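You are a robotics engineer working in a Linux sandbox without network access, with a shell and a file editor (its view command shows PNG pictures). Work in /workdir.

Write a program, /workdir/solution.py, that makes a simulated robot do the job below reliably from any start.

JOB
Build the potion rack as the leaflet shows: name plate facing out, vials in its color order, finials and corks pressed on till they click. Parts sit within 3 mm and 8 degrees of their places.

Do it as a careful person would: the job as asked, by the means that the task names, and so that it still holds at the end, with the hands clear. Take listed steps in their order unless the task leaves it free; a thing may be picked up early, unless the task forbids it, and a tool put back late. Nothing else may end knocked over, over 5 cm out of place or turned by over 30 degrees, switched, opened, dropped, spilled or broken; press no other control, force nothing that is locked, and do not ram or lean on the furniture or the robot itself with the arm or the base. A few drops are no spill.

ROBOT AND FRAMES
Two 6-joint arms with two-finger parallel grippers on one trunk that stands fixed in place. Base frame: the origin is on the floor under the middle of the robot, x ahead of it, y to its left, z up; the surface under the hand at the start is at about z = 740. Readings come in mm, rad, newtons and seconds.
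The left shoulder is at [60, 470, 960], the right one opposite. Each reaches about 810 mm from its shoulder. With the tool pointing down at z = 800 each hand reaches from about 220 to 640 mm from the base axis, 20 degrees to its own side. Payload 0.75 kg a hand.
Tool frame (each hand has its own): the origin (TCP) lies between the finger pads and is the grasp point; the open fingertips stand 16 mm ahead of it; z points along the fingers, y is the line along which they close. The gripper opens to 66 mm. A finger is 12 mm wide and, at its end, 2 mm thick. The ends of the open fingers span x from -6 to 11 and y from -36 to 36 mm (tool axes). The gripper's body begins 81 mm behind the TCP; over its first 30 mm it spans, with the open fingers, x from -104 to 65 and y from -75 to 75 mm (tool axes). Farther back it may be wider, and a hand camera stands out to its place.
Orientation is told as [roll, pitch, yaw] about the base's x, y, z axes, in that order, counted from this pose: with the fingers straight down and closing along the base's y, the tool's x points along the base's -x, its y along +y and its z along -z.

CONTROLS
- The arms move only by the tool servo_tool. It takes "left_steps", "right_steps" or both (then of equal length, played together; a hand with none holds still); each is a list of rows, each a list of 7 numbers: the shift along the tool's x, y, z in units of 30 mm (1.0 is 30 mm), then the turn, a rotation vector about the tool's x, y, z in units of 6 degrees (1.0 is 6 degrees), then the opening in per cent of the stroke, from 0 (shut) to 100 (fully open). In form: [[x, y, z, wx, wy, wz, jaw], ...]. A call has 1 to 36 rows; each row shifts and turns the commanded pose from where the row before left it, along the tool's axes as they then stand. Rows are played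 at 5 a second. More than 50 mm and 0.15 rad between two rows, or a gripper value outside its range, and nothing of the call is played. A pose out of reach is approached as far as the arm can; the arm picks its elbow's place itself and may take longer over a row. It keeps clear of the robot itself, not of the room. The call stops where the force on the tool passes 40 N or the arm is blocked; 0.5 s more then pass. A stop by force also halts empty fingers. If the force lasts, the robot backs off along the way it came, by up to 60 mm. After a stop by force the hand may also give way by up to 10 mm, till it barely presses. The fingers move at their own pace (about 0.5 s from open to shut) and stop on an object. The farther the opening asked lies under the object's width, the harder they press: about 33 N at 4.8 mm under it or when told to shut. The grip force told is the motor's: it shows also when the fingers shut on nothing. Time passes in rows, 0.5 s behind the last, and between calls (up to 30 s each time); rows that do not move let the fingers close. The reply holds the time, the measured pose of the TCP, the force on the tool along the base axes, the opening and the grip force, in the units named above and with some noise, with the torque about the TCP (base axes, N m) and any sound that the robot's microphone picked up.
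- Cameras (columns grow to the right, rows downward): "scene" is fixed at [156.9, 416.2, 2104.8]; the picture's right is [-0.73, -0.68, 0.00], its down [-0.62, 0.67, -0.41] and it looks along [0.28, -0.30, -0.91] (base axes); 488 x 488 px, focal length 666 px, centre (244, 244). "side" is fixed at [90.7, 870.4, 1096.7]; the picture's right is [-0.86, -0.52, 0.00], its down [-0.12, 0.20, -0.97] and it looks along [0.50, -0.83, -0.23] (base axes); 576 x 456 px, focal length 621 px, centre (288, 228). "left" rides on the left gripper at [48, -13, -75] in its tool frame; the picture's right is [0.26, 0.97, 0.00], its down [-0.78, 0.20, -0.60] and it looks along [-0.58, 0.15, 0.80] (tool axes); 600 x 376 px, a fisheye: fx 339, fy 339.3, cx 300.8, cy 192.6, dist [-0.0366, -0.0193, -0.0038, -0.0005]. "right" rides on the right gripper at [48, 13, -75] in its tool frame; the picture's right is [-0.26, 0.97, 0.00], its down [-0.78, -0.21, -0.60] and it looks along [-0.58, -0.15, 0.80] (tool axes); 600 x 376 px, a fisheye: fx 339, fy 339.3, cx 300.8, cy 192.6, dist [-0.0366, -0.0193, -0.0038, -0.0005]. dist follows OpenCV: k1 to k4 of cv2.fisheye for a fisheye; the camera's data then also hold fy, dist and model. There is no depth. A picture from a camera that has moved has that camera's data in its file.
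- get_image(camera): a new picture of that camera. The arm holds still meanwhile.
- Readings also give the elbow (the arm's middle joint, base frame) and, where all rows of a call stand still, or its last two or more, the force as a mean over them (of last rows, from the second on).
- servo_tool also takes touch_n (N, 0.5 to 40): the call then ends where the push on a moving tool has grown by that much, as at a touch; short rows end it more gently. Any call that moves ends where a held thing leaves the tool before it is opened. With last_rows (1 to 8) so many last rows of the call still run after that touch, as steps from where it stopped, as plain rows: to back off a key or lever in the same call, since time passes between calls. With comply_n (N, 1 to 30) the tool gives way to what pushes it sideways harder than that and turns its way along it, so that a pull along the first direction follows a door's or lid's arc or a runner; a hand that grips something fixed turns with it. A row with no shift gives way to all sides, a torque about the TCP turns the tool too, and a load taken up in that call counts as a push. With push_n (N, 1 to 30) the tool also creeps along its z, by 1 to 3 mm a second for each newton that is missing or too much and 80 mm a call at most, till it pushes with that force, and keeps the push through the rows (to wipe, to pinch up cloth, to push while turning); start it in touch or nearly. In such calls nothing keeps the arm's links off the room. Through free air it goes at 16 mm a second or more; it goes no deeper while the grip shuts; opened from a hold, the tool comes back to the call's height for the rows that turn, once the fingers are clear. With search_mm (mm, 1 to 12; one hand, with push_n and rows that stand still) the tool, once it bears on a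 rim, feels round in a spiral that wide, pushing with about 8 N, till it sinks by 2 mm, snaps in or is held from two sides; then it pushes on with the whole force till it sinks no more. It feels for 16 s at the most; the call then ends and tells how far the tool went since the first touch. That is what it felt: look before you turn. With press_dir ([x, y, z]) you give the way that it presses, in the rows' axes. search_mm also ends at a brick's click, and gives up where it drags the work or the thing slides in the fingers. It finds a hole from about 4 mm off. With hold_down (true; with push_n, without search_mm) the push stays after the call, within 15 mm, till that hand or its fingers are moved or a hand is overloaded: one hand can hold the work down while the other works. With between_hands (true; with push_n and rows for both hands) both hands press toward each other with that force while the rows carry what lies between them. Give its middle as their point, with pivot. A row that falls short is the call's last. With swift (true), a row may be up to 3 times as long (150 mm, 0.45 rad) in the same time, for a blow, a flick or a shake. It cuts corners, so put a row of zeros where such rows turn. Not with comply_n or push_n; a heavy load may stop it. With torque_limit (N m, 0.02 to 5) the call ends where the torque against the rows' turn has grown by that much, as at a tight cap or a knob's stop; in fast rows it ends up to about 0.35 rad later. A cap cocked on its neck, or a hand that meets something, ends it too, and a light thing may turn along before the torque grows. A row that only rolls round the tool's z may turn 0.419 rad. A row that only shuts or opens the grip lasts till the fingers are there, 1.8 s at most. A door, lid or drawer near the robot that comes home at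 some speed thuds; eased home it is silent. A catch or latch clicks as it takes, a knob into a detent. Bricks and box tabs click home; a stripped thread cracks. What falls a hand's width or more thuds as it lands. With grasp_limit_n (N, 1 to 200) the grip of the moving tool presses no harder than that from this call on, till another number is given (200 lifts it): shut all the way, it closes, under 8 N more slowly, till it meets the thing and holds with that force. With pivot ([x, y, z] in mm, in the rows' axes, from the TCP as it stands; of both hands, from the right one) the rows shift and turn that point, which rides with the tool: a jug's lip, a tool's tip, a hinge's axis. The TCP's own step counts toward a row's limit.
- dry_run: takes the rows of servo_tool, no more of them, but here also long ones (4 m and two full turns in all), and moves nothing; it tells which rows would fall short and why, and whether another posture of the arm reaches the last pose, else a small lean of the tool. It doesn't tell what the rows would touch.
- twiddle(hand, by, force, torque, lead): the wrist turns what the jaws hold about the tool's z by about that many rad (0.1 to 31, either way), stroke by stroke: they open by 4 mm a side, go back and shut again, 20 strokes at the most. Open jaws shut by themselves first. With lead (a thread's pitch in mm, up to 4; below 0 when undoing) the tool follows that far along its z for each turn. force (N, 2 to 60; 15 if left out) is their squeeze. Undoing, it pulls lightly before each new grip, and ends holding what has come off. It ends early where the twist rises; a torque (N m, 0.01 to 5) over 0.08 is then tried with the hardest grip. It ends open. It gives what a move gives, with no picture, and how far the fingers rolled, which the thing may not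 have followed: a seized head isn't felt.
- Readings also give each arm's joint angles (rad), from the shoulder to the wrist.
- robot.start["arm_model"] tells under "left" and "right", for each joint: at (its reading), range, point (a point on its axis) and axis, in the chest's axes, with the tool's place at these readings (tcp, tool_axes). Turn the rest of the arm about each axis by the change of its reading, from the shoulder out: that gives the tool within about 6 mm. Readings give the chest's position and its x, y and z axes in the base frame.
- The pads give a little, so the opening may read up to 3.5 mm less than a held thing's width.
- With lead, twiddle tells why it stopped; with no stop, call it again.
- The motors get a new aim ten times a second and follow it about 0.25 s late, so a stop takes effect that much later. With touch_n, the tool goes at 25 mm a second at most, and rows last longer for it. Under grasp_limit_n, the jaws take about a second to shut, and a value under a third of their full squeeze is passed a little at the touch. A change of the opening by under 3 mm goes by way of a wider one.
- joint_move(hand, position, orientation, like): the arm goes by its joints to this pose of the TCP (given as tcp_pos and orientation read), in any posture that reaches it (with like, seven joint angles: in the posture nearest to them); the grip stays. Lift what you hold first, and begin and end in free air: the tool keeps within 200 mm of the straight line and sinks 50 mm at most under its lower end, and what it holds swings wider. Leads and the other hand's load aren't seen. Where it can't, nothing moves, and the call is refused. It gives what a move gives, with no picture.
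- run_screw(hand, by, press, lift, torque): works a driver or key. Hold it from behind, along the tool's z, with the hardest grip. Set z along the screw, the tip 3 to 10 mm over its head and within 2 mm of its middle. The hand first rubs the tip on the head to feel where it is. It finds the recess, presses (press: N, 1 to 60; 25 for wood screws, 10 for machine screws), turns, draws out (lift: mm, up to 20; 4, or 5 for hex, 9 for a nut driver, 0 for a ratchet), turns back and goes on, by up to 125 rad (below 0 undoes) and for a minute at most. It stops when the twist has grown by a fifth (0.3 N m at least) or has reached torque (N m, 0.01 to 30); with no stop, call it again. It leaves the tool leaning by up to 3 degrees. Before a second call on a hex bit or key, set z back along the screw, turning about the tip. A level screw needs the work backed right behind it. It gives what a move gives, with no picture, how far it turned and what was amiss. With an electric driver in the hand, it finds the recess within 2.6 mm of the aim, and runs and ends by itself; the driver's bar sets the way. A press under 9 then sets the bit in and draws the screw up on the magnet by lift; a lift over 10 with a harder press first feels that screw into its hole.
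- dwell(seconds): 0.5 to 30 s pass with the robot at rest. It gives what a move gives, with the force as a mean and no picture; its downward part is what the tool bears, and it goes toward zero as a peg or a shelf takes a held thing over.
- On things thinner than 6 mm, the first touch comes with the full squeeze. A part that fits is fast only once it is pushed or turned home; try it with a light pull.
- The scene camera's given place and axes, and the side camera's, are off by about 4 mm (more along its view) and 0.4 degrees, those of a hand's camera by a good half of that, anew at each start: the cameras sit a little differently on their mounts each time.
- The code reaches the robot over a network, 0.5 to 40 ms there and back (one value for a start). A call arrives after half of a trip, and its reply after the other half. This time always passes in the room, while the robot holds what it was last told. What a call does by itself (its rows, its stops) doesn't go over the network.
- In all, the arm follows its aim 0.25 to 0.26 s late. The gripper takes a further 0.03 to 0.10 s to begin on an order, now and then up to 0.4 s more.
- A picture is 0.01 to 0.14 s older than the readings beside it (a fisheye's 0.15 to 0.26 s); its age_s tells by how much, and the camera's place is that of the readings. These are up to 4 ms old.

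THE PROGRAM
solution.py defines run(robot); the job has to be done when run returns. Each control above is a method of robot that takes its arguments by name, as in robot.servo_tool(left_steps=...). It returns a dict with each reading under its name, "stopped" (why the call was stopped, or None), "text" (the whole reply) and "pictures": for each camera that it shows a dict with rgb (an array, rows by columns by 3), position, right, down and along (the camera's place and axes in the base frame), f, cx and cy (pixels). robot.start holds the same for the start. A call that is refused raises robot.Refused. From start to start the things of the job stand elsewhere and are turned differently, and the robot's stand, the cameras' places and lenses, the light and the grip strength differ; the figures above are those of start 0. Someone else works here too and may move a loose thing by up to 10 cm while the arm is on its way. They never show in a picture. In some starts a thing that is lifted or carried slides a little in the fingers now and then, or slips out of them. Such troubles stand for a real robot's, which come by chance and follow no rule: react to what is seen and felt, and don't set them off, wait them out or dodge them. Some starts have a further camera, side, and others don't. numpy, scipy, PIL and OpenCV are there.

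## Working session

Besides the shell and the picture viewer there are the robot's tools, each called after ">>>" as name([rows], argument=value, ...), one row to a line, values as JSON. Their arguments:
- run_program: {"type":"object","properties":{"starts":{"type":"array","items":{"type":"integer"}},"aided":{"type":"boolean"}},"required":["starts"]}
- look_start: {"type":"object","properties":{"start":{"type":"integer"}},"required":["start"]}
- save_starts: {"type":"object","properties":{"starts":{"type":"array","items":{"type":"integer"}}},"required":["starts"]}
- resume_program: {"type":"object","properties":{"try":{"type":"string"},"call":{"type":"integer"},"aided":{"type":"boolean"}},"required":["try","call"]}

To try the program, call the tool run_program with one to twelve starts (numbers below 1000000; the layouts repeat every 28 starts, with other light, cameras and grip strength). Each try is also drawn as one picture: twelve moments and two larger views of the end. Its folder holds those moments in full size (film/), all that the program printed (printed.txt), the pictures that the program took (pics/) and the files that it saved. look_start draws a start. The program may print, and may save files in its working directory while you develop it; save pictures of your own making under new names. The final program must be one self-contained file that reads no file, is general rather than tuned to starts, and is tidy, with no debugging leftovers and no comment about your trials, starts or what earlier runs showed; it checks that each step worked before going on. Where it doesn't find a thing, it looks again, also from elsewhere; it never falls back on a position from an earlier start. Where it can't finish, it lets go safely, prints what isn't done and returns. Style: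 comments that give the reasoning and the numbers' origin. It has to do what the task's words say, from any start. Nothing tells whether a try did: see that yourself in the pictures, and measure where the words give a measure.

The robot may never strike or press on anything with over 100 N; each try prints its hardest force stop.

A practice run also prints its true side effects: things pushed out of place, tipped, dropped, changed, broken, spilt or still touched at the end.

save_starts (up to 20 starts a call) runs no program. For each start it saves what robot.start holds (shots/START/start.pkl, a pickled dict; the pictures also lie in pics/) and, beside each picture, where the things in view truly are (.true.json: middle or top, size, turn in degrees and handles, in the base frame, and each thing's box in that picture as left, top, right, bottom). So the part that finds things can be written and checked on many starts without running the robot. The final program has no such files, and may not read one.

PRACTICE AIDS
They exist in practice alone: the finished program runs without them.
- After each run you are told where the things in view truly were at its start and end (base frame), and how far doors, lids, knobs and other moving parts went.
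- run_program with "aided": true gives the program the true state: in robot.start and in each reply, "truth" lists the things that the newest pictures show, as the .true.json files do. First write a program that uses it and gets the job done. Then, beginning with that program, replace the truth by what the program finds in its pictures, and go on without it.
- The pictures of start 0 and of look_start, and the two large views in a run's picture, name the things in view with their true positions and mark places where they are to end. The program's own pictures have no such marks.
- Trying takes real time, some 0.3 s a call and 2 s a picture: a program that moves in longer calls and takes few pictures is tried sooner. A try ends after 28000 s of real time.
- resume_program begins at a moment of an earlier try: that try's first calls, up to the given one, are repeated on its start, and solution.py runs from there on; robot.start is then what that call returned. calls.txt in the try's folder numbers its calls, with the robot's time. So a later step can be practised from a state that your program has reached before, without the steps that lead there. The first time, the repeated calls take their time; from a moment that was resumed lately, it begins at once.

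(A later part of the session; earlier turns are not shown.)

```bash
cd /workdir && wc -l src/*.py dev/hooks.py && cat src/00_head.py src/10_shapes.py src/20_kit.py
```

```text
   103 src/00_head.py
   216 src/10_shapes.py
   118 src/20_kit.py
   228 src/30_vision.py
   250 src/35_find.py
   331 src/40_arm.py
   259 src/50_cell.py
   168 src/60_plan.py
   393 src/70_job.py
   106 dev/hooks.py
  2172 total
"""Build the potion rack: name plate, posts, rail, finials, vials, corks.

All lengths are mm and all angles rad, unless a name or a comment says degrees.
"World" is the frame of the work board: its origin lies under the middle of the rack base's
row of holes, x points away from the robot, y to its left, and z is the height over the floor.
"""
import collections
import contextlib
import copy
import functools
import itertools
import re

import cv2
import numpy as np
from scipy.spatial.transform import Rotation

DEG = np.pi / 180
UP = np.array([0.0, 0.0, 1.0])


# ---------------------------------------------------------------------------------------------
# Poses, as 4 x 4 matrices
# ---------------------------------------------------------------------------------------------

def norm(v):
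    return np.linalg.norm(v, axis=-1)


def unit(v):
    v = np.asarray(v, float)
    return v / (norm(v)[..., None] + 1e-12)


def angle_between(a, b):
    return float(np.arccos(np.clip(unit(a) @ unit(b), -1, 1)))


def wrap(a):
    return (a + np.pi) % (2 * np.pi) - np.pi


def rot_about(axis, a):
    """The rotation about a coordinate axis; like the next few, it takes arrays of angles or poses too."""
    i, j, R = (axis + 1) % 3, (axis + 2) % 3, np.zeros((*np.shape(a), 3, 3))
    R[..., axis, axis], R[..., i, i], R[..., j, j], R[..., j, i], R[..., i, j] = 1, np.cos(a), np.cos(a), np.sin(a), -np.sin(a)
    return R


rot_x, rot_y, rot_z = (functools.partial(rot_about, axis) for axis in range(3))


def rot(vector):
    return cv2.Rodrigues(np.array(vector, float))[0]


def rot_vector(R):
    return Rotation.from_matrix(R).as_rotvec()


def pose(position=(0, 0, 0), R=np.eye(3)):
    T = np.zeros((*np.broadcast_shapes(np.shape(position)[:-1], R.shape[:-2]), 4, 4))
    T[..., :3, :3], T[..., :3, 3], T[..., 3, 3] = R, position, 1
    return T


def turned(R):
    return pose(R=R)


def inverse(T):
    return pose(-T[:3, :3].T @ T[:3, 3], T[:3, :3].T)


def apply(T, points):
    moved = np.asarray(points, float) @ T[..., :3, :3].swapaxes(-1, -2)
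    return moved + (T[:3, 3] if T.ndim == 2 else T[..., None, :3, 3])


def shifted(T, by):
    return pose(T[..., :3, 3] + by, T[..., :3, :3])


def motion(step, pivot):
    """The rigid motion that turns by step[3:] about the pivot and then shifts by step[:3]."""
    R = rot(step[3:])
    return pose(pivot + step[:3] - R @ pivot, R)


def difference(A, B):
    """Shift and rotation vector that take pose B to pose A."""
    return np.r_[A[:3, 3] - B[:3, 3], rot_vector(A[:3, :3] @ B[:3, :3].T)]


def turn_onto(a, b):
    """The smallest rotation that takes direction a to direction b."""
    axis = np.cross(a, b)
    return rot(unit(axis if norm(axis) > 1e-9 else np.cross(a, (0.3, 0.9, 0.1))) * angle_between(a, b))


def spread(shift, turn):
    """Covariance of a pose from its standard deviations along and about x, y, z."""
    return np.diag(np.r_[np.broadcast_to(shift, 3), np.broadcast_to(turn, 3)] ** 2 + 1e-10)


# ---------------------------------------------------------------------------------------------
# Shapes. Each can be hit by rays, list its edges and tell a point's distance, in its own frame.
# ---------------------------------------------------------------------------------------------

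def tint(rgb):
    """Red and blue against green, and brightness, as logarithms; the 25 calms the grain of dark pixels."""
    rgb = np.asarray(rgb, np.float32) + 25
    return np.log(np.stack([rgb[..., 0] / rgb[..., 1], rgb[..., 2] / rgb[..., 1], rgb.mean(-1)], -1))


class Material:
    """`lit` is its RGB lit from above, `usual` its median RGB over all sides. `spreads` are the
    standard deviations of its tint: along its hue, across its hue, and in brightness."""

    def __init__(self, lit, usual, spreads):
        self.lit, self.mean, self.spreads = np.array(lit, float), tint(usual), np.float32(spreads)
        a, b = unit(self.mean[:2])
        self.axes = np.float32([[a, -b, 0], [b, a, 0], [0, 0, 1]])

    def likelihood(self, tints):
        """Student's densities, whose long tails allow for shadows and glints.
        Haze and grain of a few levels of RGB blur the hue the more, the darker the pixel."""
        variances = self.spreads ** 2 + np.exp(-2 * tints[..., 2:]) * np.float32([4, 1.2, 0]) ** 2
        z = ((tints - self.mean) @ self.axes) ** 2 / variances
        return 1 / (np.sqrt(variances.prod(-1)) * (1 + (z[..., 0] + z[..., 1]) / 6) ** 4 * (1 + z[..., 2] / 3) ** 2)


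class Block:
    """A box, or a wedge where `top` gives other x and y spans for its upper face.

    holes are (x, y, radius, depth) and slots (x span, y span), both in the upper face.
    pitch is the distance between edge samples, or None where the edges are not to be matched.
    """

    def __init__(self, x, y, z, material, top=None, holes=(), slots=(), pitch=4.0):
        self.material, self.holes, self.slots, self.z = material, holes, slots, z
        rings = [np.array([(a[i], b[j], h) for i, j in ((0, 0), (1, 0), (1, 1), (0, 1))], float)
                 for (a, b), h in zip(((x, y), top or (x, y)), z)]
        self.corners = np.vstack(rings)
        low, high = rings
        sides = unit(np.cross(np.roll(low, -1, 0) - low, high - low))
        self.normals = np.vstack([sides, -UP, UP])
        self.levels = np.r_[(sides * low).sum(1), -z[0], z[1]]
        lines = [(low[i], high[i]) for i in range(4)]
        for sx, sy in slots:
            rings.append(np.array([(sx[i], sy[j], z[1]) for i, j in ((0, 0), (1, 0), (1, 1), (0, 1))], float))
        lines += [(ring[i - 1], ring[i]) for ring in rings for i in range(4)]
        curves = [line_samples(a, b, pitch) for a, b in lines if pitch]
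        curves += [circle_samples((hx, hy, z[1]), r, 20 if r > 10 else 14) for hx, hy, r, _ in holes]
        self.samples = np.vstack(curves) if curves else np.zeros((0, 6))

    def edges(self, eye):
        return self.samples

    def hit(self, eye, rays, up):
        slope = rays @ self.normals.T
        t = (self.levels - self.normals @ eye) / np.where(abs(slope) < 1e-9, 1e-9, slope)
        entry = np.where(slope < 0, t, -np.inf)
        face, near = entry.argmax(1), entry.max(1)
        found = (near > 0) & (near < np.where(slope > 0, t, np.inf).min(1))
        light = shade(self.normals @ up)[face]
        at = eye[:2] + np.where(found, near, 0)[:, None] * rays[:, :2]
        drift = rays[:, :2] / np.maximum(-rays[:, 2:], 1e-3)
        for x, y, radius, depth in self.holes:
            inside = (face == 5) & (norm(at - (x, y)) < radius)
            floor = inside & (norm(at + depth * drift - (x, y)) < radius)
            light = np.where(floor, 0.85 if depth < 4 else 0.5, np.where(inside, 0.4, light))
            if depth >= self.z[1] - self.z[0]:
                found &= ~floor
        for x, y in self.slots:
            inside = (face == 5) & (at[:, 0] > x[0]) & (at[:, 0] < x[1]) & (at[:, 1] > y[0]) & (at[:, 1] < y[1])
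            light = np.where(inside, 0.3, light)
        return np.where(found, near, np.inf), light[:, None] * self.material.lit

    def distance(self, points):
        out = points @ self.normals.T - self.levels
        gap = norm(np.maximum(out, 0)) + np.minimum(out.max(-1), 0)
        for x, y, radius, depth in self.holes:
            floor = self.z[1] - depth if depth < self.z[1] - self.z[0] else -np.inf
            gap = np.maximum(gap, np.minimum(radius - norm(points[..., :2] - (x, y)), points[..., 2] - floor))
        return gap

    def shell(self, pitch):
        """Points all over the surface."""
        c = self.corners[[0, 4, 3, 7, 1, 5, 2, 6]].reshape(2, 2, 2, 3)
        steps = [np.linspace(0, 1, int(norm(np.diff(c, axis=k)).mean() / pitch) + 2) for k in range(3)]
        mix = np.array([w for w in itertools.product(*steps) if {0, 1} & set(w)])
        return np.einsum('ni,nj,nk,ijkd->nd', *(np.c_[1 - w, w] for w in mix.T), c)


class Lathe:
    """A turned solid about z, from its profile of (z, radius) pairs, bottom to top."""

    def __init__(self, profile, material):
        self.material = material
        self.profile = np.array([(profile[0][0], 0), *profile, (profile[-1][0], 0)], float)
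        z, r = self.profile.T
        self.corners = np.array(list(itertools.product((-r.max(), r.max()), (-r.max(), r.max()), (z[0], z[-1]))))
        self.rims = np.vstack([circle_samples((0, 0, h), radius, int(8 + 2 * radius))
                               for h, radius in profile if radius > 1])
        self.z0, self.r0, self.dz, self.dr = z[:-1], r[:-1], np.diff(z), np.diff(r)

    def edges(self, eye):
        """The rims, and on each cone the two lines along which the line of sight grazes it."""
        curves = [self.rims]
        for z, r, dz, dr in zip(self.z0, self.r0, self.dz, self.dr):
            graze = (r + dr / dz * (eye[2] - z)) / (norm(eye[:2]) + 1e-9) if dz > 0 else 1
            if abs(graze) < 1:
                for a in np.arctan2(eye[1], eye[0]) + np.arccos(graze) * np.array([-1, 1]):
                    out = np.array([np.cos(a), np.sin(a), 0])
                    curves.append(line_samples(out * r + UP * z, out * (r + dr) + UP * (z + dz), 1.5))
        return np.vstack(curves)

    def hit(self, eye, rays, up):
        # Each piece of the profile is taken as a cone: ray and cone meet at the roots of a quadratic.
        dz = np.maximum(self.dz, 1e-3)
        k = self.dr / dz
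        radius, growth = self.r0 + k * (eye[2] - self.z0), rays[:, 2:] * k
        a = (rays[:, :2] ** 2).sum(1)[:, None] - growth ** 2
        b = (rays[:, :2] @ eye[:2])[:, None] - radius * growth
        square = b * b - a * (eye[:2] @ eye[:2] - radius ** 2)
        t = (-b - np.sqrt(np.maximum(square, 0))) / np.where(abs(a) < 1e-12, 1e-12, a)
        along = (eye[2] + t * rays[:, 2:] - self.z0) / dz
        t = np.where((square > 0) & (t > 0) & (along >= 0) & (along <= 1), t, np.inf)
        piece, near = t.argmin(1), t.min(1)
        outward = unit(eye[:2] + np.minimum(near, 1e4)[:, None] * rays[:, :2])
        normals = unit(np.c_[outward, -k[piece]])
        return near, shade(normals @ up)[:, None] * self.material.lit

    def distance(self, points):
        z, r = points[..., 2:] - self.z0, norm(points[..., :2])[..., None] - self.r0
        along = np.clip((z * self.dz + r * self.dr) / (self.dz ** 2 + self.dr ** 2 + 1e-9), 0, 1)
        gap = np.hypot(z - along * self.dz, r - along * self.dr).min(-1)
        inside = norm(points[..., :2]) < np.interp(points[..., 2], *self.profile.T, left=0, right=0)
        return np.where(inside, -gap, gap)

    def shell(self, pitch):
        z, r = self.profile[1:-1].T
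        return np.vstack([circle_samples((0, 0, h), np.interp(h, z, r), 10)[:, :3]
                          for h in np.linspace(z[0], z[-1], int(np.ptp(z) / pitch) + 2)])


def shade(upness):
    """The light comes from above: upright faces show a good half of a level face's brightness."""
    return np.clip(0.58 + 0.42 * upness, 0.4, 1)


def line_samples(a, b, pitch):
    """Points along a line, each with its direction."""
    n = max(1, int(norm(b - a) / pitch))
    return np.c_[a + np.outer((np.arange(n) + 0.5) / n, b - a), np.tile(unit(b - a), (n, 1))]


def circle_samples(centre, radius, n):
    a = np.arange(n) * 2 * np.pi / n
    return np.c_[centre + radius * np.c_[np.cos(a), np.sin(a), 0 * a], -np.sin(a), np.cos(a), 0 * a]


class Thing:
    """Shapes at a pose T. `looks` is what the cameras see of it, where that differs (glass)."""

    def __init__(self, kind, shapes, T=np.eye(4), looks=None):
        self.kind, self.shapes, self.T = kind, shapes, T
        self.looks = shapes if looks is None else looks
        self.material = self.looks[0].material
        self.corners = np.vstack([s.corners for s in shapes])
        self.middle = (self.corners.min(0) + self.corners.max(0)) / 2
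        self.radius = norm(self.corners - self.middle).max()

    @property
    def centre(self):
        return apply(self.T, self.middle)

    @property
    def axis(self):
        return self.T[:3, 2]

    def at(self, T):
        other = copy.copy(self)
        other.T = T
        return other

    def distance(self, points):
        local = apply(inverse(self.T), points)
        return np.min([s.distance(local) for s in self.shapes], 0)


def gaps(points, things, far=25.0):
    """How far each point is from the nearest of the things, or `far` if it is farther."""
    flat = points.reshape(-1, 3)
    found, low, high = np.full(len(flat), far), flat.min(0), flat.max(0)
    for thing in things:
        corners = apply(thing.T, thing.corners)
        a, b = corners.min(0) - far, corners.max(0) + far
        if (a < high).all() and (b > low).all():
            near = np.nonzero(flat[:, 2] < b[2])[0]
            for k in (1, 0):
                near = near[(flat[near, k] > a[k]) & (flat[near, k] < b[k])]
            found[near] = np.minimum(found[near], thing.distance(flat[near]))
    return found.reshape(points.shape[:-1])


def trace(things, eye, rays):
    """For each ray: how far it gets, the colour that it meets and the index of that thing."""
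    depth, which = np.full(len(rays), np.inf), np.full(len(rays), -1)
    colour = np.tile(CLUTTER.lit, (len(rays), 1))
    for index, thing in enumerate(things):
        towards = thing.centre - eye
        near = np.nonzero(norm(towards - (rays @ towards)[:, None] * rays) < thing.radius)[0]
        for shape in thing.looks if len(near) else ():
            t, c = shape.hit(apply(inverse(thing.T), eye), rays[near] @ thing.T[:3, :3], thing.T[2, :3])
            first = t < depth[near]
            depth[near[first]], colour[near[first]], which[near[first]] = t[first], c[first], index
    return depth, colour, which


# ---------------------------------------------------------------------------------------------
# The kit and the work place. Sizes and colours are measured from pictures of them.
# ---------------------------------------------------------------------------------------------

MAT = Material((190, 203, 205), (185, 198, 200), (0.012, 0.011, 0.2))
TABLE = Material((195, 172, 128), (185, 163, 121), (0.026, 0.012, 0.2))
PINE = Material((208, 177, 129), (175, 147, 104), (0.035, 0.018, 0.3))
WALNUT = Material((150, 114, 82), (120, 91, 65), (0.045, 0.018, 0.3))
DARK_WOOD = Material((130, 95, 66), (81, 59, 40), (0.06, 0.02, 0.22))
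CORK = Material((190, 152, 98), (145, 113, 71), (0.028, 0.014, 0.3))
BRASS = Material((190, 135, 25), (138, 98, 21), (0.18, 0.045, 0.2))
BLACK = Material((45, 45, 45), (36, 34, 31), (0.06, 0.04, 0.3))
INK = Material((85, 75, 60), (55, 48, 38), (0.06, 0.04, 0.3))
PAPER = Material((235, 235, 228), (215, 215, 207), (0.04, 0.02, 0.2))
CLUTTER = Material((130, 110, 80), (120, 103, 76), (0.2, 0.12, 0.5))        # whatever else there is
POTIONS = dict(red=Material((200, 55, 50), (128, 58, 52), (0.2, 0.08, 0.2)),
               yellow=Material((215, 185, 40), (160, 133, 44), (0.24, 0.045, 0.22)),
               green=Material((55, 155, 70), (60, 108, 59), (0.19, 0.1, 0.18)),
               blue=Material((50, 98, 195), (58, 81, 124), (0.19, 0.07, 0.22)),
               purple=Material((130, 68, 175), (93, 63, 111), (0.2, 0.06, 0.2)))

TABLE_Z, MAT_Z, BASE_Z = 740.0, 751.0, 769.0
TABLE_EDGE = -204.0
SEAT_Y = 43.0 * np.array([2, 1, 0, -1, -2])     # the leaflet's order, red to purple, runs left to right
POST_Y = np.array([122.0, -122.0])
SLOT_X = -40.0


def bar(x, y, top, material, **cuts):
    return Thing('bar', [Block(x, y, (MAT_Z, top), material, **cuts)])


def basket(side):
    """A cloth basket beside the board, with round corners; the cloth is heaped over its rim."""
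    def span(near, far):
        return sorted((side * near, side * far))
    body = [Block((63, 307), span(388, 651), (TABLE_Z, 786), CLUTTER),
            Block((92, 278), span(359, 651), (TABLE_Z, 786), CLUTTER),
            Block((90, 280), span(390, 620), (786, 820), CLUTTER, top=((130, 240), span(440, 570)))]
    corner = Lathe([(TABLE_Z, 29), (786, 29)], CLUTTER)
    return [Thing('basket', body)] + [Thing('basket', [corner], pose((x, side * 388, 0))) for x in (92, 278)]


TABLE_TOP = Thing('table', [Block((TABLE_EDGE, 600), (-650, 650), (705, TABLE_Z), TABLE, pitch=None)])
BOARD = Thing('board', [Block((-153, 163), (-329, 329), (TABLE_Z, MAT_Z - 1), PINE, pitch=None)])
WORK_MAT = Thing('board', [Block((-150.3, 160.6), (-326.1, 326.1), (MAT_Z - 1, MAT_Z), MAT)])
HOLDERS = [bar((90.3, 150.3), (105.2, 114.8), 761, PINE), bar((90.3, 150.3), (-64.8, -55.2), 761, PINE),
           bar((78.3, 102.2), (-255, -155), 759, PINE),
           bar((-135, 145), (-305.3, -275.3), 758.7, PINE, holes=[(5 + 60 * i, -290.3, 7.7, 4) for i in range(-2, 3)]),
           bar((-140, 150), (268, 312), 767, PINE, holes=[(5 + 60 * i, 290, 14, 13) for i in range(-2, 3)]),
           bar((-85, 25), (195, 225), 764, PINE, holes=[(x, 210, 5.6, 10) for x in (5, -65)])]
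FIXTURES = [TABLE_TOP, BOARD, WORK_MAT, *HOLDERS]
BASKETS = basket(1) + basket(-1)
# An A3 card that leans back by 30 degrees behind the board; the pose is where the search begins.
LEAFLET = Thing('leaflet', [Block((0, 2), (-210, 210), (0, 297), PAPER, pitch=6.0)],
                pose((220, 0, TABLE_Z + 1), rot_y(30 * DEG)))

BASE = bar((-53, 35), (-140, 140), BASE_Z, WALNUT, slots=[((SLOT_X - 2.9, SLOT_X + 2.9), (-40.5, 40.5))],
           holes=[(0, y, 13.7, 3) for y in SEAT_Y] + [(0, y, 5.2, 12) for y in POST_Y])
RAIL = Thing('rail', [Block((-22, 22), (-140, 140), (0, 8), WALNUT,
                            holes=[(0, y, 13.7, 8) for y in SEAT_Y] + [(0, y, 5.2, 8) for y in POST_Y])],
             pose((120, 25, 761)))
PLAQUE = Block((-2.5, 2.5), (-40, 40), (0, 34), BRASS)
LABEL = Block((-2.7, -2.4), (-36, 36), (11, 31), INK, pitch=3.0)        # the name, on the face that looks out
PLATE = Thing('plate', [PLAQUE], pose((90, -205, 754)), looks=[PLAQUE, LABEL])
POST = Thing('post', [Lathe([(0, 3.5), (1.5, 4.6), (11, 4.6), (11, 9.8), (17.5, 9.8), (19, 7.6), (25, 9), (31.5, 9.6),
                             (35.5, 8.9), (39, 7.2), (40.5, 9.8), (48, 9.8), (48, 4.6), (64.5, 4.6), (66, 3.4)],
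                            DARK_WOOD)])
FINIAL = Thing('finial', [Lathe([(0, 11), (13.5, 12), (21, 10), (27, 6.3), (30.2, 2.6), (31, 0.5)], BRASS)])
STOPPER = Thing('cork', [Lathe([(0, 4.8), (3, 6.3), (10, 6.5), (10, 10.4), (23, 10.5), (24, 9.6)], CORK)])
VIALS = {name: Thing(name, [Lathe([(0, 13), (72, 13), (77, 9.7), (88, 10.3)], MAT)],
                     looks=[Lathe([(2.5, 10.6), (66, 10.6)], potion)])
         for name, potion in POTIONS.items()}
ROUND_PARTS = [*VIALS.values(), *[FINIAL] * 2, *[POST] * 2, *[STOPPER] * 5]
ROUND = {part.kind: part for part in ROUND_PARTS}


def fingers(opening):
    """The two fingers in the tool's frame: wedges from the knuckles to 16 mm ahead of the TCP."""
    def across(side, inner, outer):
        return sorted((side * (opening / 2 + inner), side * (opening / 2 + outer)))
    shapes = []
    for side in (-1, 1):
        shapes.append(Block((-24.3, 20.3), across(side, 6, 29.3), (-45, 16), BLACK,
                            top=((-1.8, 8.1), across(side, 0, 2.3)), pitch=1.0))
        shapes.append(Block((-29, 31), across(side, 4, 28), (-80, -41), BLACK, pitch=None))
    return Thing('fingers', shapes)


# The rest of the hand: its body, the camera (on one side or the other) and the block across from it.
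HAND_BODY = [Block(x, y, z, BLACK, pitch=None) for x, y, z in (((-36, 28), (-75, 75), (-150, -81)),
                                                             ((28, 67), (-26, 26), (-112, -71)),
                                                             ((-104, -36), (-23, 23), (-152, -104)),
                                                             ((-38, 38), (-38, 38), (-230, -150)))]


LIMB = Thing('limb', [Lathe([(0, 42), (300, 42)], BLACK)])
# The trunk and the stand that bears the shoulders, in the base frame: dry_run refuses a hand in there.
TRUNK = Thing('trunk', [Block((-200, 100), (-350, 350), (0, 1300), BLACK, pitch=None),
                        Block((-200, 176), (-600, 600), (0, 826), BLACK, pitch=None)])


@functools.cache
def hand(opening):
    return Thing('hand', [*fingers(opening).shapes, *HAND_BODY])


def ground(places, things):
    """The height of the board and the bars on it at these places (x, y), down to the floors of their holes."""
    height = np.full(places.shape[:-1], TABLE_Z)
    for thing in (t for t in things if t.kind in ('board', 'bar')):
        block, at = thing.shapes[0], (places[..., :2] - thing.T[:2, 3]) @ thing.T[:2, :2]
        height = np.where(((at > block.corners[0, :2]) & (at < block.corners[2, :2])).all(-1), block.z[1], height)
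        for x, y, radius, depth in block.holes:
            height = height - depth * (norm(at - (x, y)) < radius)
    return height
```

```bash
cd /workdir && cat src/70_job.py
```

```text
# ---------------------------------------------------------------------------------------------
# The job
# ---------------------------------------------------------------------------------------------

# A hole that a part has to find, or a tenon that it has to get onto: the part is then `height` over
# its place. `tip` is the point of the part that goes in, `roll` a tilt that keeps its other end clear,
# and `lean` how it leans into the hole (degrees along x and y; with a chamfer it needs none).
Gate = collections.namedtuple('Gate', 'height lean tip roll', defaults=((0, 0), (0, 0, 0), 0))
# A part in its place on the rack. `within` is how near it is brought to a gate before it is let
# down (mm and degrees), `clicks` that it snaps on.
Seat = collections.namedtuple('Seat', 'part gates within clicks', defaults=((0.6, 0.6, 2, 1.5, 1.5, 20), False))
STEPS = {
    'name plate': [Seat(PLATE.at(pose((SLOT_X, 0, BASE_Z - 7.5))), [Gate(7.5, (9, 5))], (1.2, 1.2, 2, 2, 2, 0.7))],
    'posts': [Seat(POST.at(pose((0, y, BASE_Z - 11))), [Gate(11)]) for y in POST_Y],
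    'rail': [Seat(RAIL.at(pose((0, 0, 806))), [Gate(18, tip=(0, y, 0), roll=-2.2 * DEG) for y in POST_Y],
                  (0.6, 0.6, 1.5, 0.5, 2, 0.7))],
    'finials': [Seat(FINIAL.at(pose((0, y, 814))), [Gate(10)], clicks=True) for y in POST_Y],
    **{f'{name} vial': [Seat(vial.at(pose((0, y, BASE_Z - 3))), [Gate(48, (5, 5)), Gate(3)])]
       for (name, vial), y in zip(VIALS.items(), SEAT_Y)},
    'corks': [Seat(STOPPER.at(pose((0, y, 844))), [Gate(10)], clicks=True) for y in SEAT_Y]}
HOVER = 4.0         # over a gate: trimming the pose makes the hand jump by up to 2 mm


def nearest(part, T):
    """Of the poses that are as good as T for this part, the one nearest to its present pose."""
    return pose(T[:3, 3], turn_onto(part.axis, T[:3, 2]) @ part.T[:3, :3]) if part.kind in ROUND else T


def still_holds(arm):
    """The opening reads 1.7 mm less than what is between the pads."""
    width = holds(arm.load.kind).width
    return abs(arm.opening + 1.7 - width) < max(3, width / 5)


def confirm(cell, part, view):
    """The part's pose from close by. Whatever the view shows to be gone from its place is lost."""
    for other in [t for t in cell.loose if t.kind in ROUND and norm(t.centre - part.centre) < 160]:
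        if cell.missing(other, [view]):
            cell.lose(other)
            raise Setback(f'the {other.kind} is no longer where it was')
    stands = abs(part.axis[2]) > 0.999
    cov = spread((2, 2, 0.2), (0, 0, (part.kind not in ROUND) * DEG)) if stands else spread((2, 2, 0.7), 3 * DEG)
    fit = Fit([view], [part], cell.things(part), part.centre, cov)
    note('confirm', part.kind, fit=fit)    #dev
    if fit.count and fit.share < (0.3 if part.kind in ROUND else 0.5):
        cell.lose(part)
        raise Setback(f'the {part.kind} is no longer where it was')
    return part.at(fit.M @ part.T)


def pick(cell, leg):
    arm, way = leg.arm, holds(leg.part.kind)
    cell.move(arm, leg.pick @ pose((0, 0, -55)), way.opening, descend=False)
    part = confirm(cell, leg.part, cell.look(arm))
    T = part.T @ inverse(leg.part.T) @ leg.pick
    cell.move(arm, T)
    arm.settle(T, PAD, (1.5, 1.5, 1.5, 3, 3, 3), tries=3)
    note('at', difference(arm.tool(), T))    #dev
    if norm(apply(arm.tool(), PAD) - apply(T, PAD)) > 5:
        raise Setback(f"the hand doesn't get to the {part.kind}")
    G = inverse(arm.tool()) @ part.T
    arm.grip(0)
    # The fingers centre the part between them.
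    arm.load, arm.leg = part.at(shifted(G, (0, -(G @ inverse(part.T) @ T)[1, 3], 0))), leg
    cell.loose.remove(leg.part)
    note('gripped', arm.opening)    #dev
    if not still_holds(arm):
        raise Setback(f'the {part.kind} was not caught')


def foot(part):
    """Points round the lower end of a part, where it is to go in."""
    shell = part.shapes[0].shell(8)
    shell = apply(part.T, shell[np.argsort(apply(part.T, shell)[:, 2])[:max(len(shell) // 3, 20)]])
    return shell[::len(shell) // 16]


def measure(cell, arm, need=0.4):
    """Correct where the load is, by pictures from both hands, till that is good to `need` mm.

    It may slide and pivot between the pads at any time, but across them it stays as it was."""
    own = cell.look(arm)
    own.own = own.own[:1]
    tool, held = arm.tool(), arm.held
    axes, points, views = np.kron(np.eye(2), tool[:3, :3]), foot(held), []
    covs = [axes @ spread((slide, 0.5, slide), np.array([0.8, pivot, 0.8]) * DEG) @ axes.T
            for slide, pivot in ((2.5, 4), (6, 10))]
    info = np.linalg.inv(covs[0][:3, :3])
    # From the hand that holds it, a vial is seen so steeply that its glass mirrors more than it shows.
    for view in [own] * (held.kind not in VIALS) + [None, None]:
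        if view is None:
            doubt = np.linalg.inv(info)
            if np.diag(doubt).max() < need ** 2 or not cell.vantage(arm.other, points, doubt):
                break
            view = cell.look(arm.other).moved(tool @ inverse(arm.tool()))       # as before the hand crept on
        if view.sure and view.inside(view.project(points)).mean() > 0.5:
            views.append(view)
            info = info + sight_info(points.mean(0) - view.eye)
    # A second, wider search catches a load that has slipped far; it has to be clearly better.
    fits = [Fit(views, [held], [*cell.things(), hand(round(arm.opening)).at(tool)], apply(tool, PAD), cov)
            for cov in covs if views]
    fit = views and fits[fits[1].count > 1.15 * fits[0].count]
    note('measure', held.kind, len(views), fit=fit)    #dev
    if not fit or fit.share < 0.3:
        raise Setback(f"the {held.kind} can't be seen in the hand")
    arm.load = arm.load.at(inverse(tool) @ fit.M @ held.T)


def tool_for(arm, T, over=0.0):
    """The tool's pose that has the load so far over the pose T."""
    return shifted(nearest(arm.held, T), over * UP) @ inverse(arm.load.T)


def lowest(part):
    return apply(part.T, part.shapes[0].shell(8))[:, 2].min()


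def over(part, gate, place):
    """Where the part's tip is from the gate's mouth; of a part that leans in, the lowest edge counts."""
    tip = apply(part.T, gate.tip)
    if any(gate.lean):
        tip[2] = lowest(part)
    return tip - apply(place, gate.tip) - gate.height * UP


def enter(arm, gate, place, within, sense):
    """Get the load through a gate; tells whether it went in.

    The holes leave about half a millimetre, less than the arm can aim. So a part without a chamfer
    leans, touches down short of the hole and slides on: its leading edge dips in and is caught by
    the far side.
    """
    tip = apply(arm.load.T, gate.tip)
    sweep, slant = arm.slopes(tip)[:3, :2].T
    slant, sense = slant / slant[2], sense * np.sign(sweep[0])
    way, short = sense * unit(sweep), 2.5 * any(gate.lean)
    turn = np.cross(UP, way * (*gate.lean, 0)) * DEG + (gate.roll, 0, 0)
    start = motion(np.r_[-short * way, turn], apply(place, gate.tip)) @ place
    T = shifted(start, HOVER * slant - over(arm.load.at(start), gate, place)[2] * UP) @ inverse(arm.load.T)
    lifted = shifted(arm.tool(), max(1 - over(arm.held, gate, place)[2], 0) * UP)
    arm.follow(arm.line(lifted) + arm.line(T, lifted), speed=8)
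    left = arm.settle(T, tip, np.multiply(within, 1.5 if short else 1), slant, tries=8)
    note('hover', '%.1f' % left, difference(arm.tool() @ pose(tip), T @ pose(tip)))    #dev

    def sunk():
        at = over(arm.held, gate, place)
        return at[2] < -2 and norm(at[:2]) < 6

    # The arm presses with 0.8 N for each mm down, and 0.3 N for each mm aside.
    down = over(arm.held, gate, place)[2] + 3
    if short:
        for aside in (10, 17, 24):
            arm.feel(tip, [(0, down, 4)] * (aside == 10) + [(sense * aside, down, 4), (sense * aside, down, 1)])
            note('slid', over(arm.held, gate, place), arm.reply[arm.side + '_ft_force'])    #dev
            down = 3
            if over(arm.held, gate, place) @ way > -0.3 or sunk():
                break
        arm.feel(tip, [(sense * 3, 3, 1), (sense * 2, 6, 3)])
    else:
        arm.feel(tip, [(0, down + 1.5, 4), (0, down + 1.5, 1)])
        if not sunk():      # on the chamfer, held by friction
            note('stuck', over(arm.held, gate, place), arm.reply[arm.side + '_ft_force'])    #dev
            arm.feel(tip, [(8, 4, 2), (-8, 4, 3), (0, 5, 2)])
    note('dip', over(arm.held, gate, place), arm.reply[arm.side + '_ft_force'], sunk())    #dev
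    return sunk()


def push_home(arm, seat, place):
    """Upright, down to the seat, and on till it clicks if it is to.
    A part that leans keeps its low edge against the wall meanwhile, so that its high edge clears."""
    held, tip = arm.held, arm.load.T[:3, 3]
    aside = np.clip(held.axis / (2 * DEG), -1, 1) * (1.5, 1.5, 0) * any(seat.gates[0].lean)
    T = tool_for(arm, shifted(place, aside / 2))
    above = np.r_[place[:2, 3], max(held.T[2, 3], place[2, 3] + 1)] + aside
    poses = [shifted(arm.tool(), above - held.T[:3, 3]), tool_for(arm, pose(above - UP, place[:3, :3])), T]
    arm.follow([q for a, b in itertools.pairwise([arm.tool(), *poses]) for q in arm.line(b, a)], speed=5)
    note('down', difference(arm.tool() @ pose(tip), T @ pose(tip)), arm.reply[arm.side + '_ft_force'])    #dev
    for force in (3, 7, 12, 18) if seat.clicks else (3,):
        if not arm.snapped and arm.held.T[2, 3] > place[2, 3] - 5:
            arm.press(T, tip, force)
            note('press', force, difference(arm.tool() @ pose(tip), T @ pose(tip)), arm.reply[arm.side + '_ft_force'])    #dev


def sits(part, place, mm, degrees):
    miss = difference(part.T, nearest(part, place))
    return norm(miss[:3]) < mm and norm(miss[3:]) < degrees * DEG


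def entered(cell, part, seat):
    """Whether the part has gone into its seat, if not all the way."""
    place, first = cell.rack.placed(seat.part).T, seat.gates[0].height
    offsets = [over(part, gate, place) for gate in seat.gates if gate.height == first]
    return sits(part, place, first + 5, 15) and all(at[2] < -1.5 and norm(at[:2]) < 6 for at in offsets)


def insert(cell, arm, seat):
    """From over the seat: measure, go through the next gate and push home, till the load sits.
    A part that clicks is pressed only once in one hold: if that fails, the hold is at fault."""
    for attempt in range(4 + 4 * len(seat.gates)):
        measure(cell, arm)
        place = nearest(arm.held, cell.rack.placed(seat.part).T)
        offsets = [over(arm.held, gate, place) for gate in seat.gates]
        ahead = [gate for gate, at in zip(seat.gates, offsets) if at[2] > -1.5 or norm(at[:2]) > 5]
        note('is', difference(arm.held.T, place), 'rack', difference(cell.rack.T, np.eye(4)))    #dev
        if not ahead and not seat.clicks and arm.held.T[2, 3] < place[2, 3] + 1.3:
            return
        T = tool_for(arm, place)
        if reserve(arm.joints(T)) < -0.1 or room(T[None], arm.opening, cell.things(), 5) < -1:
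            raise Setback(f'the {seat.part.kind} has slipped too far in the fingers')
        # Slides go the way that pushes the rack back to where it was, and every other one the other way.
        sense = (-1) ** attempt * (1 if cell.rack.T[0, 3] < 0 else -1)
        cell.rack.pushed()
        if not ahead or enter(arm, ahead[0], place, seat.within, sense) and ahead[0].tip == ahead[-1].tip:
            push_home(arm, seat, place)
            arm.relax()
            if seat.clicks:
                return
    raise Setback(f"the {seat.part.kind} doesn't go in")


def let_go(cell, arm):
    part, arm.load = arm.held, None
    cell.loose.append(part)
    arm.grip(holds(part.kind).opening)
    return part


def set_down(cell, arm, T, tool):
    """Leave the load at the pose T, with the tool at about that pose."""
    cell.move(arm, tool, descend=False)
    cell.move(arm, tool_for(arm, T, 2 * HOVER))
    with contextlib.suppress(Setback):      # the hold is known to 2 or 3 mm without it
        measure(cell, arm, need=2.0)
    note('is', difference(arm.held.T, nearest(arm.held, T)))    #dev
    tool = tool_for(arm, T)
    arm.follow(arm.line(shifted(tool, HOVER * UP)), speed=6)
    arm.follow(arm.line(shifted(tool, -1.5 * UP)), speed=4)
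    arm.relax()
    note('set', difference(arm.tool(), tool), arm.reply[arm.side + '_ft_force'])    #dev
    let_go(cell, arm)
    cell.rise(arm)


def inspect(cell, seat):
    """The seat's part as the hands see it after letting go; if they don't, they look from elsewhere."""
    for again in (0, 1):
        views = cell.look_round(cell.rack.placed(seat.part).centre) if again else [cell.look(a) for a in cell.arms]
        part = cell.rack.placed(seat.part)
        others = [t for t in cell.things() if t.kind != part.kind or norm(t.centre - part.centre) > 15]
        hands = [t for arm in cell.arms for t in arm.things] * (not again)
        cov = spread((0.7, 0.7, 2), 0.7 / part.radius) * (1 + 8 * again)
        fit = Fit(views, [part], others + hands, part.centre, cov) if views else None
        note('left', part.kind, 'rack', difference(cell.rack.T, np.eye(4)), fit=fit)    #dev
        if fit and fit.share > 0.3 + 0.2 * again:
            return part.at(fit.M @ part.T)
    return None


def carry(cell, leg):
    """One leg: take a part, and put it in its seat or down on the way there."""
    arm, seat, place = leg.arm, leg.site.seat, leg.site.part.T
    pick(cell, leg)
    if not seat:
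        set_down(cell, arm, place, leg.put)
        return
    if not entered(cell, arm.held, seat):
        cell.move(arm, shifted(leg.put, seat.gates[0].height * UP), descend=False)
        cell.move(arm, tool_for(arm, place, seat.gates[0].height + 3 * HOVER))
        arm.sounds.append('nothing yet')
    insert(cell, arm, seat)
    part = let_go(cell, arm)
    cell.rise(arm)
    cell.rack.pushed()
    seen = inspect(cell, seat)
    if not seen:
        cell.lose(part)
        raise Setback(f"the {part.kind} isn't seen in its place")
    cell.loose.remove(part)
    # Pictures of a part in the rack are good to 1 mm and 3 degrees.
    if not sits(seen, cell.rack.placed(seat.part).T, 3.5, 7) or seat.clicks and not arm.snapped:
        cell.loose.append(seen)
        raise Setback(f"the {part.kind} isn't home yet")
    cell.rack.built.append(seat.part)


def put_aside(cell, leg):
    """Set the load down on a free spot that suits its hold, or else where it was taken."""
    sites = [site for lying in (False, True) if leg.part.kind in ROUND
             for site in stopovers(cell, leg.part, cell.things(), lying) if np.isfinite(site.costs[leg.hold])]
    sites.sort(key=lambda site: site.costs[leg.hold])
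    for T, tool in [(site.part.T, site.tools[leg.hold]) for site in sites[:2]] + [(leg.part.T, leg.pick)]:
        if leg.arm.load and still_holds(leg.arm):
            with contextlib.suppress(Setback):
                set_down(cell, leg.arm, T, tool)


def free_hands(cell):
    """Get both hands empty and up. What has entered its seat is left there: it may be wedged, and
    would then take the whole rack along."""
    for arm in cell.arms:
        if arm.load and not (arm.leg.site.seat and entered(cell, arm.held, arm.leg.site.seat)):
            put_aside(cell, arm.leg)
        if arm.load:
            slipped = not still_holds(arm)
            part = let_go(cell, arm)
            if slipped:
                cell.lose(part)
        cell.rise(arm)


def recover(cell):
    free_hands(cell)
    for part in list(cell.lost):
        if part in cell.lost and part not in ROUND_PARTS:       # these have never been seen
            cell.search(part.centre)


def next_leg(cell, seats):
    kind = seats[0].part.kind
    if not any(part.kind == kind for part in cell.loose):
        cell.survey()
    parts = [part for part in cell.loose if part.kind == kind]
    if not parts:
        raise Setback(f"the {kind} can't be found")
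    for part, seat in itertools.product(parts, seats):
        if entered(cell, part, seat):       # it only needs pressing home
            parts, seats = [part], [seat]
    leg = plan(cell, parts, seats)
    if not leg:
        for part in parts:      # it may not lie as it seemed to
            cell.lose(part)
        raise Setback(f'no way to bring the {kind} to its place')
    return leg


def undone(cell):
    """The steps that have empty seats, with these, in the leaflet's order."""
    steps = ((name, [seat for seat in seats if seat.part not in cell.rack.built]) for name, seats in STEPS.items())
    return {name: seats for name, seats in steps if seats}


def review(cell):
    """Look at the finished rack from three sides. A part that is clearly gone from it is lost."""
    rack = cell.rack
    views = cell.look_round(apply(rack.T, (0, 0, 830)))
    for part in list(rack.built):
        rack.built.remove(part)
        if part.kind in ROUND: note('review', part.kind, *Hunt(part, views, cell.things()).agreement(rack.placed(part)))    #dev
        if part.kind in ROUND and views and cell.missing(rack.placed(part), views):
            cell.lost.append(rack.placed(part))
        else:
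            rack.built.append(part)
    if undone(cell):
        raise Setback('a part has come off the rack')


def build(cell):
    """One leg after another. The job is given up after seven setbacks with the same part."""
    setbacks, troubled = collections.Counter(), False
    for _ in range(100):        # a smooth job takes 16 to 24 legs
        name, seats = next(iter(undone(cell).items()), ('last look', []))
        leg = None
        try:
            if troubled:
                recover(cell)
            if not seats:
                return review(cell)
            troubled, leg = False, next_leg(cell, seats)
            carry(cell, leg)
        except Setback as setback:
            print(f'{name}: {setback}')
            trouble(setback)    #dev
            troubled = True
            cell.shunned += [leg.pick, leg.put] if leg else []
            setbacks[name, len(seats)] += 1
            if setbacks[name, len(seats)] >= 7:
                return


def run(robot):
    cell = Cell(robot)
    try:
        cell.locate()
        cell.survey()
        build(cell)
        free_hands(cell)
        for arm in cell.arms:
            cell.park(arm)
    except Setback as setback:
        print(setback)
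    print('Not done: ' + ', '.join(undone(cell)) if undone(cell) else 'The rack is built.')
```

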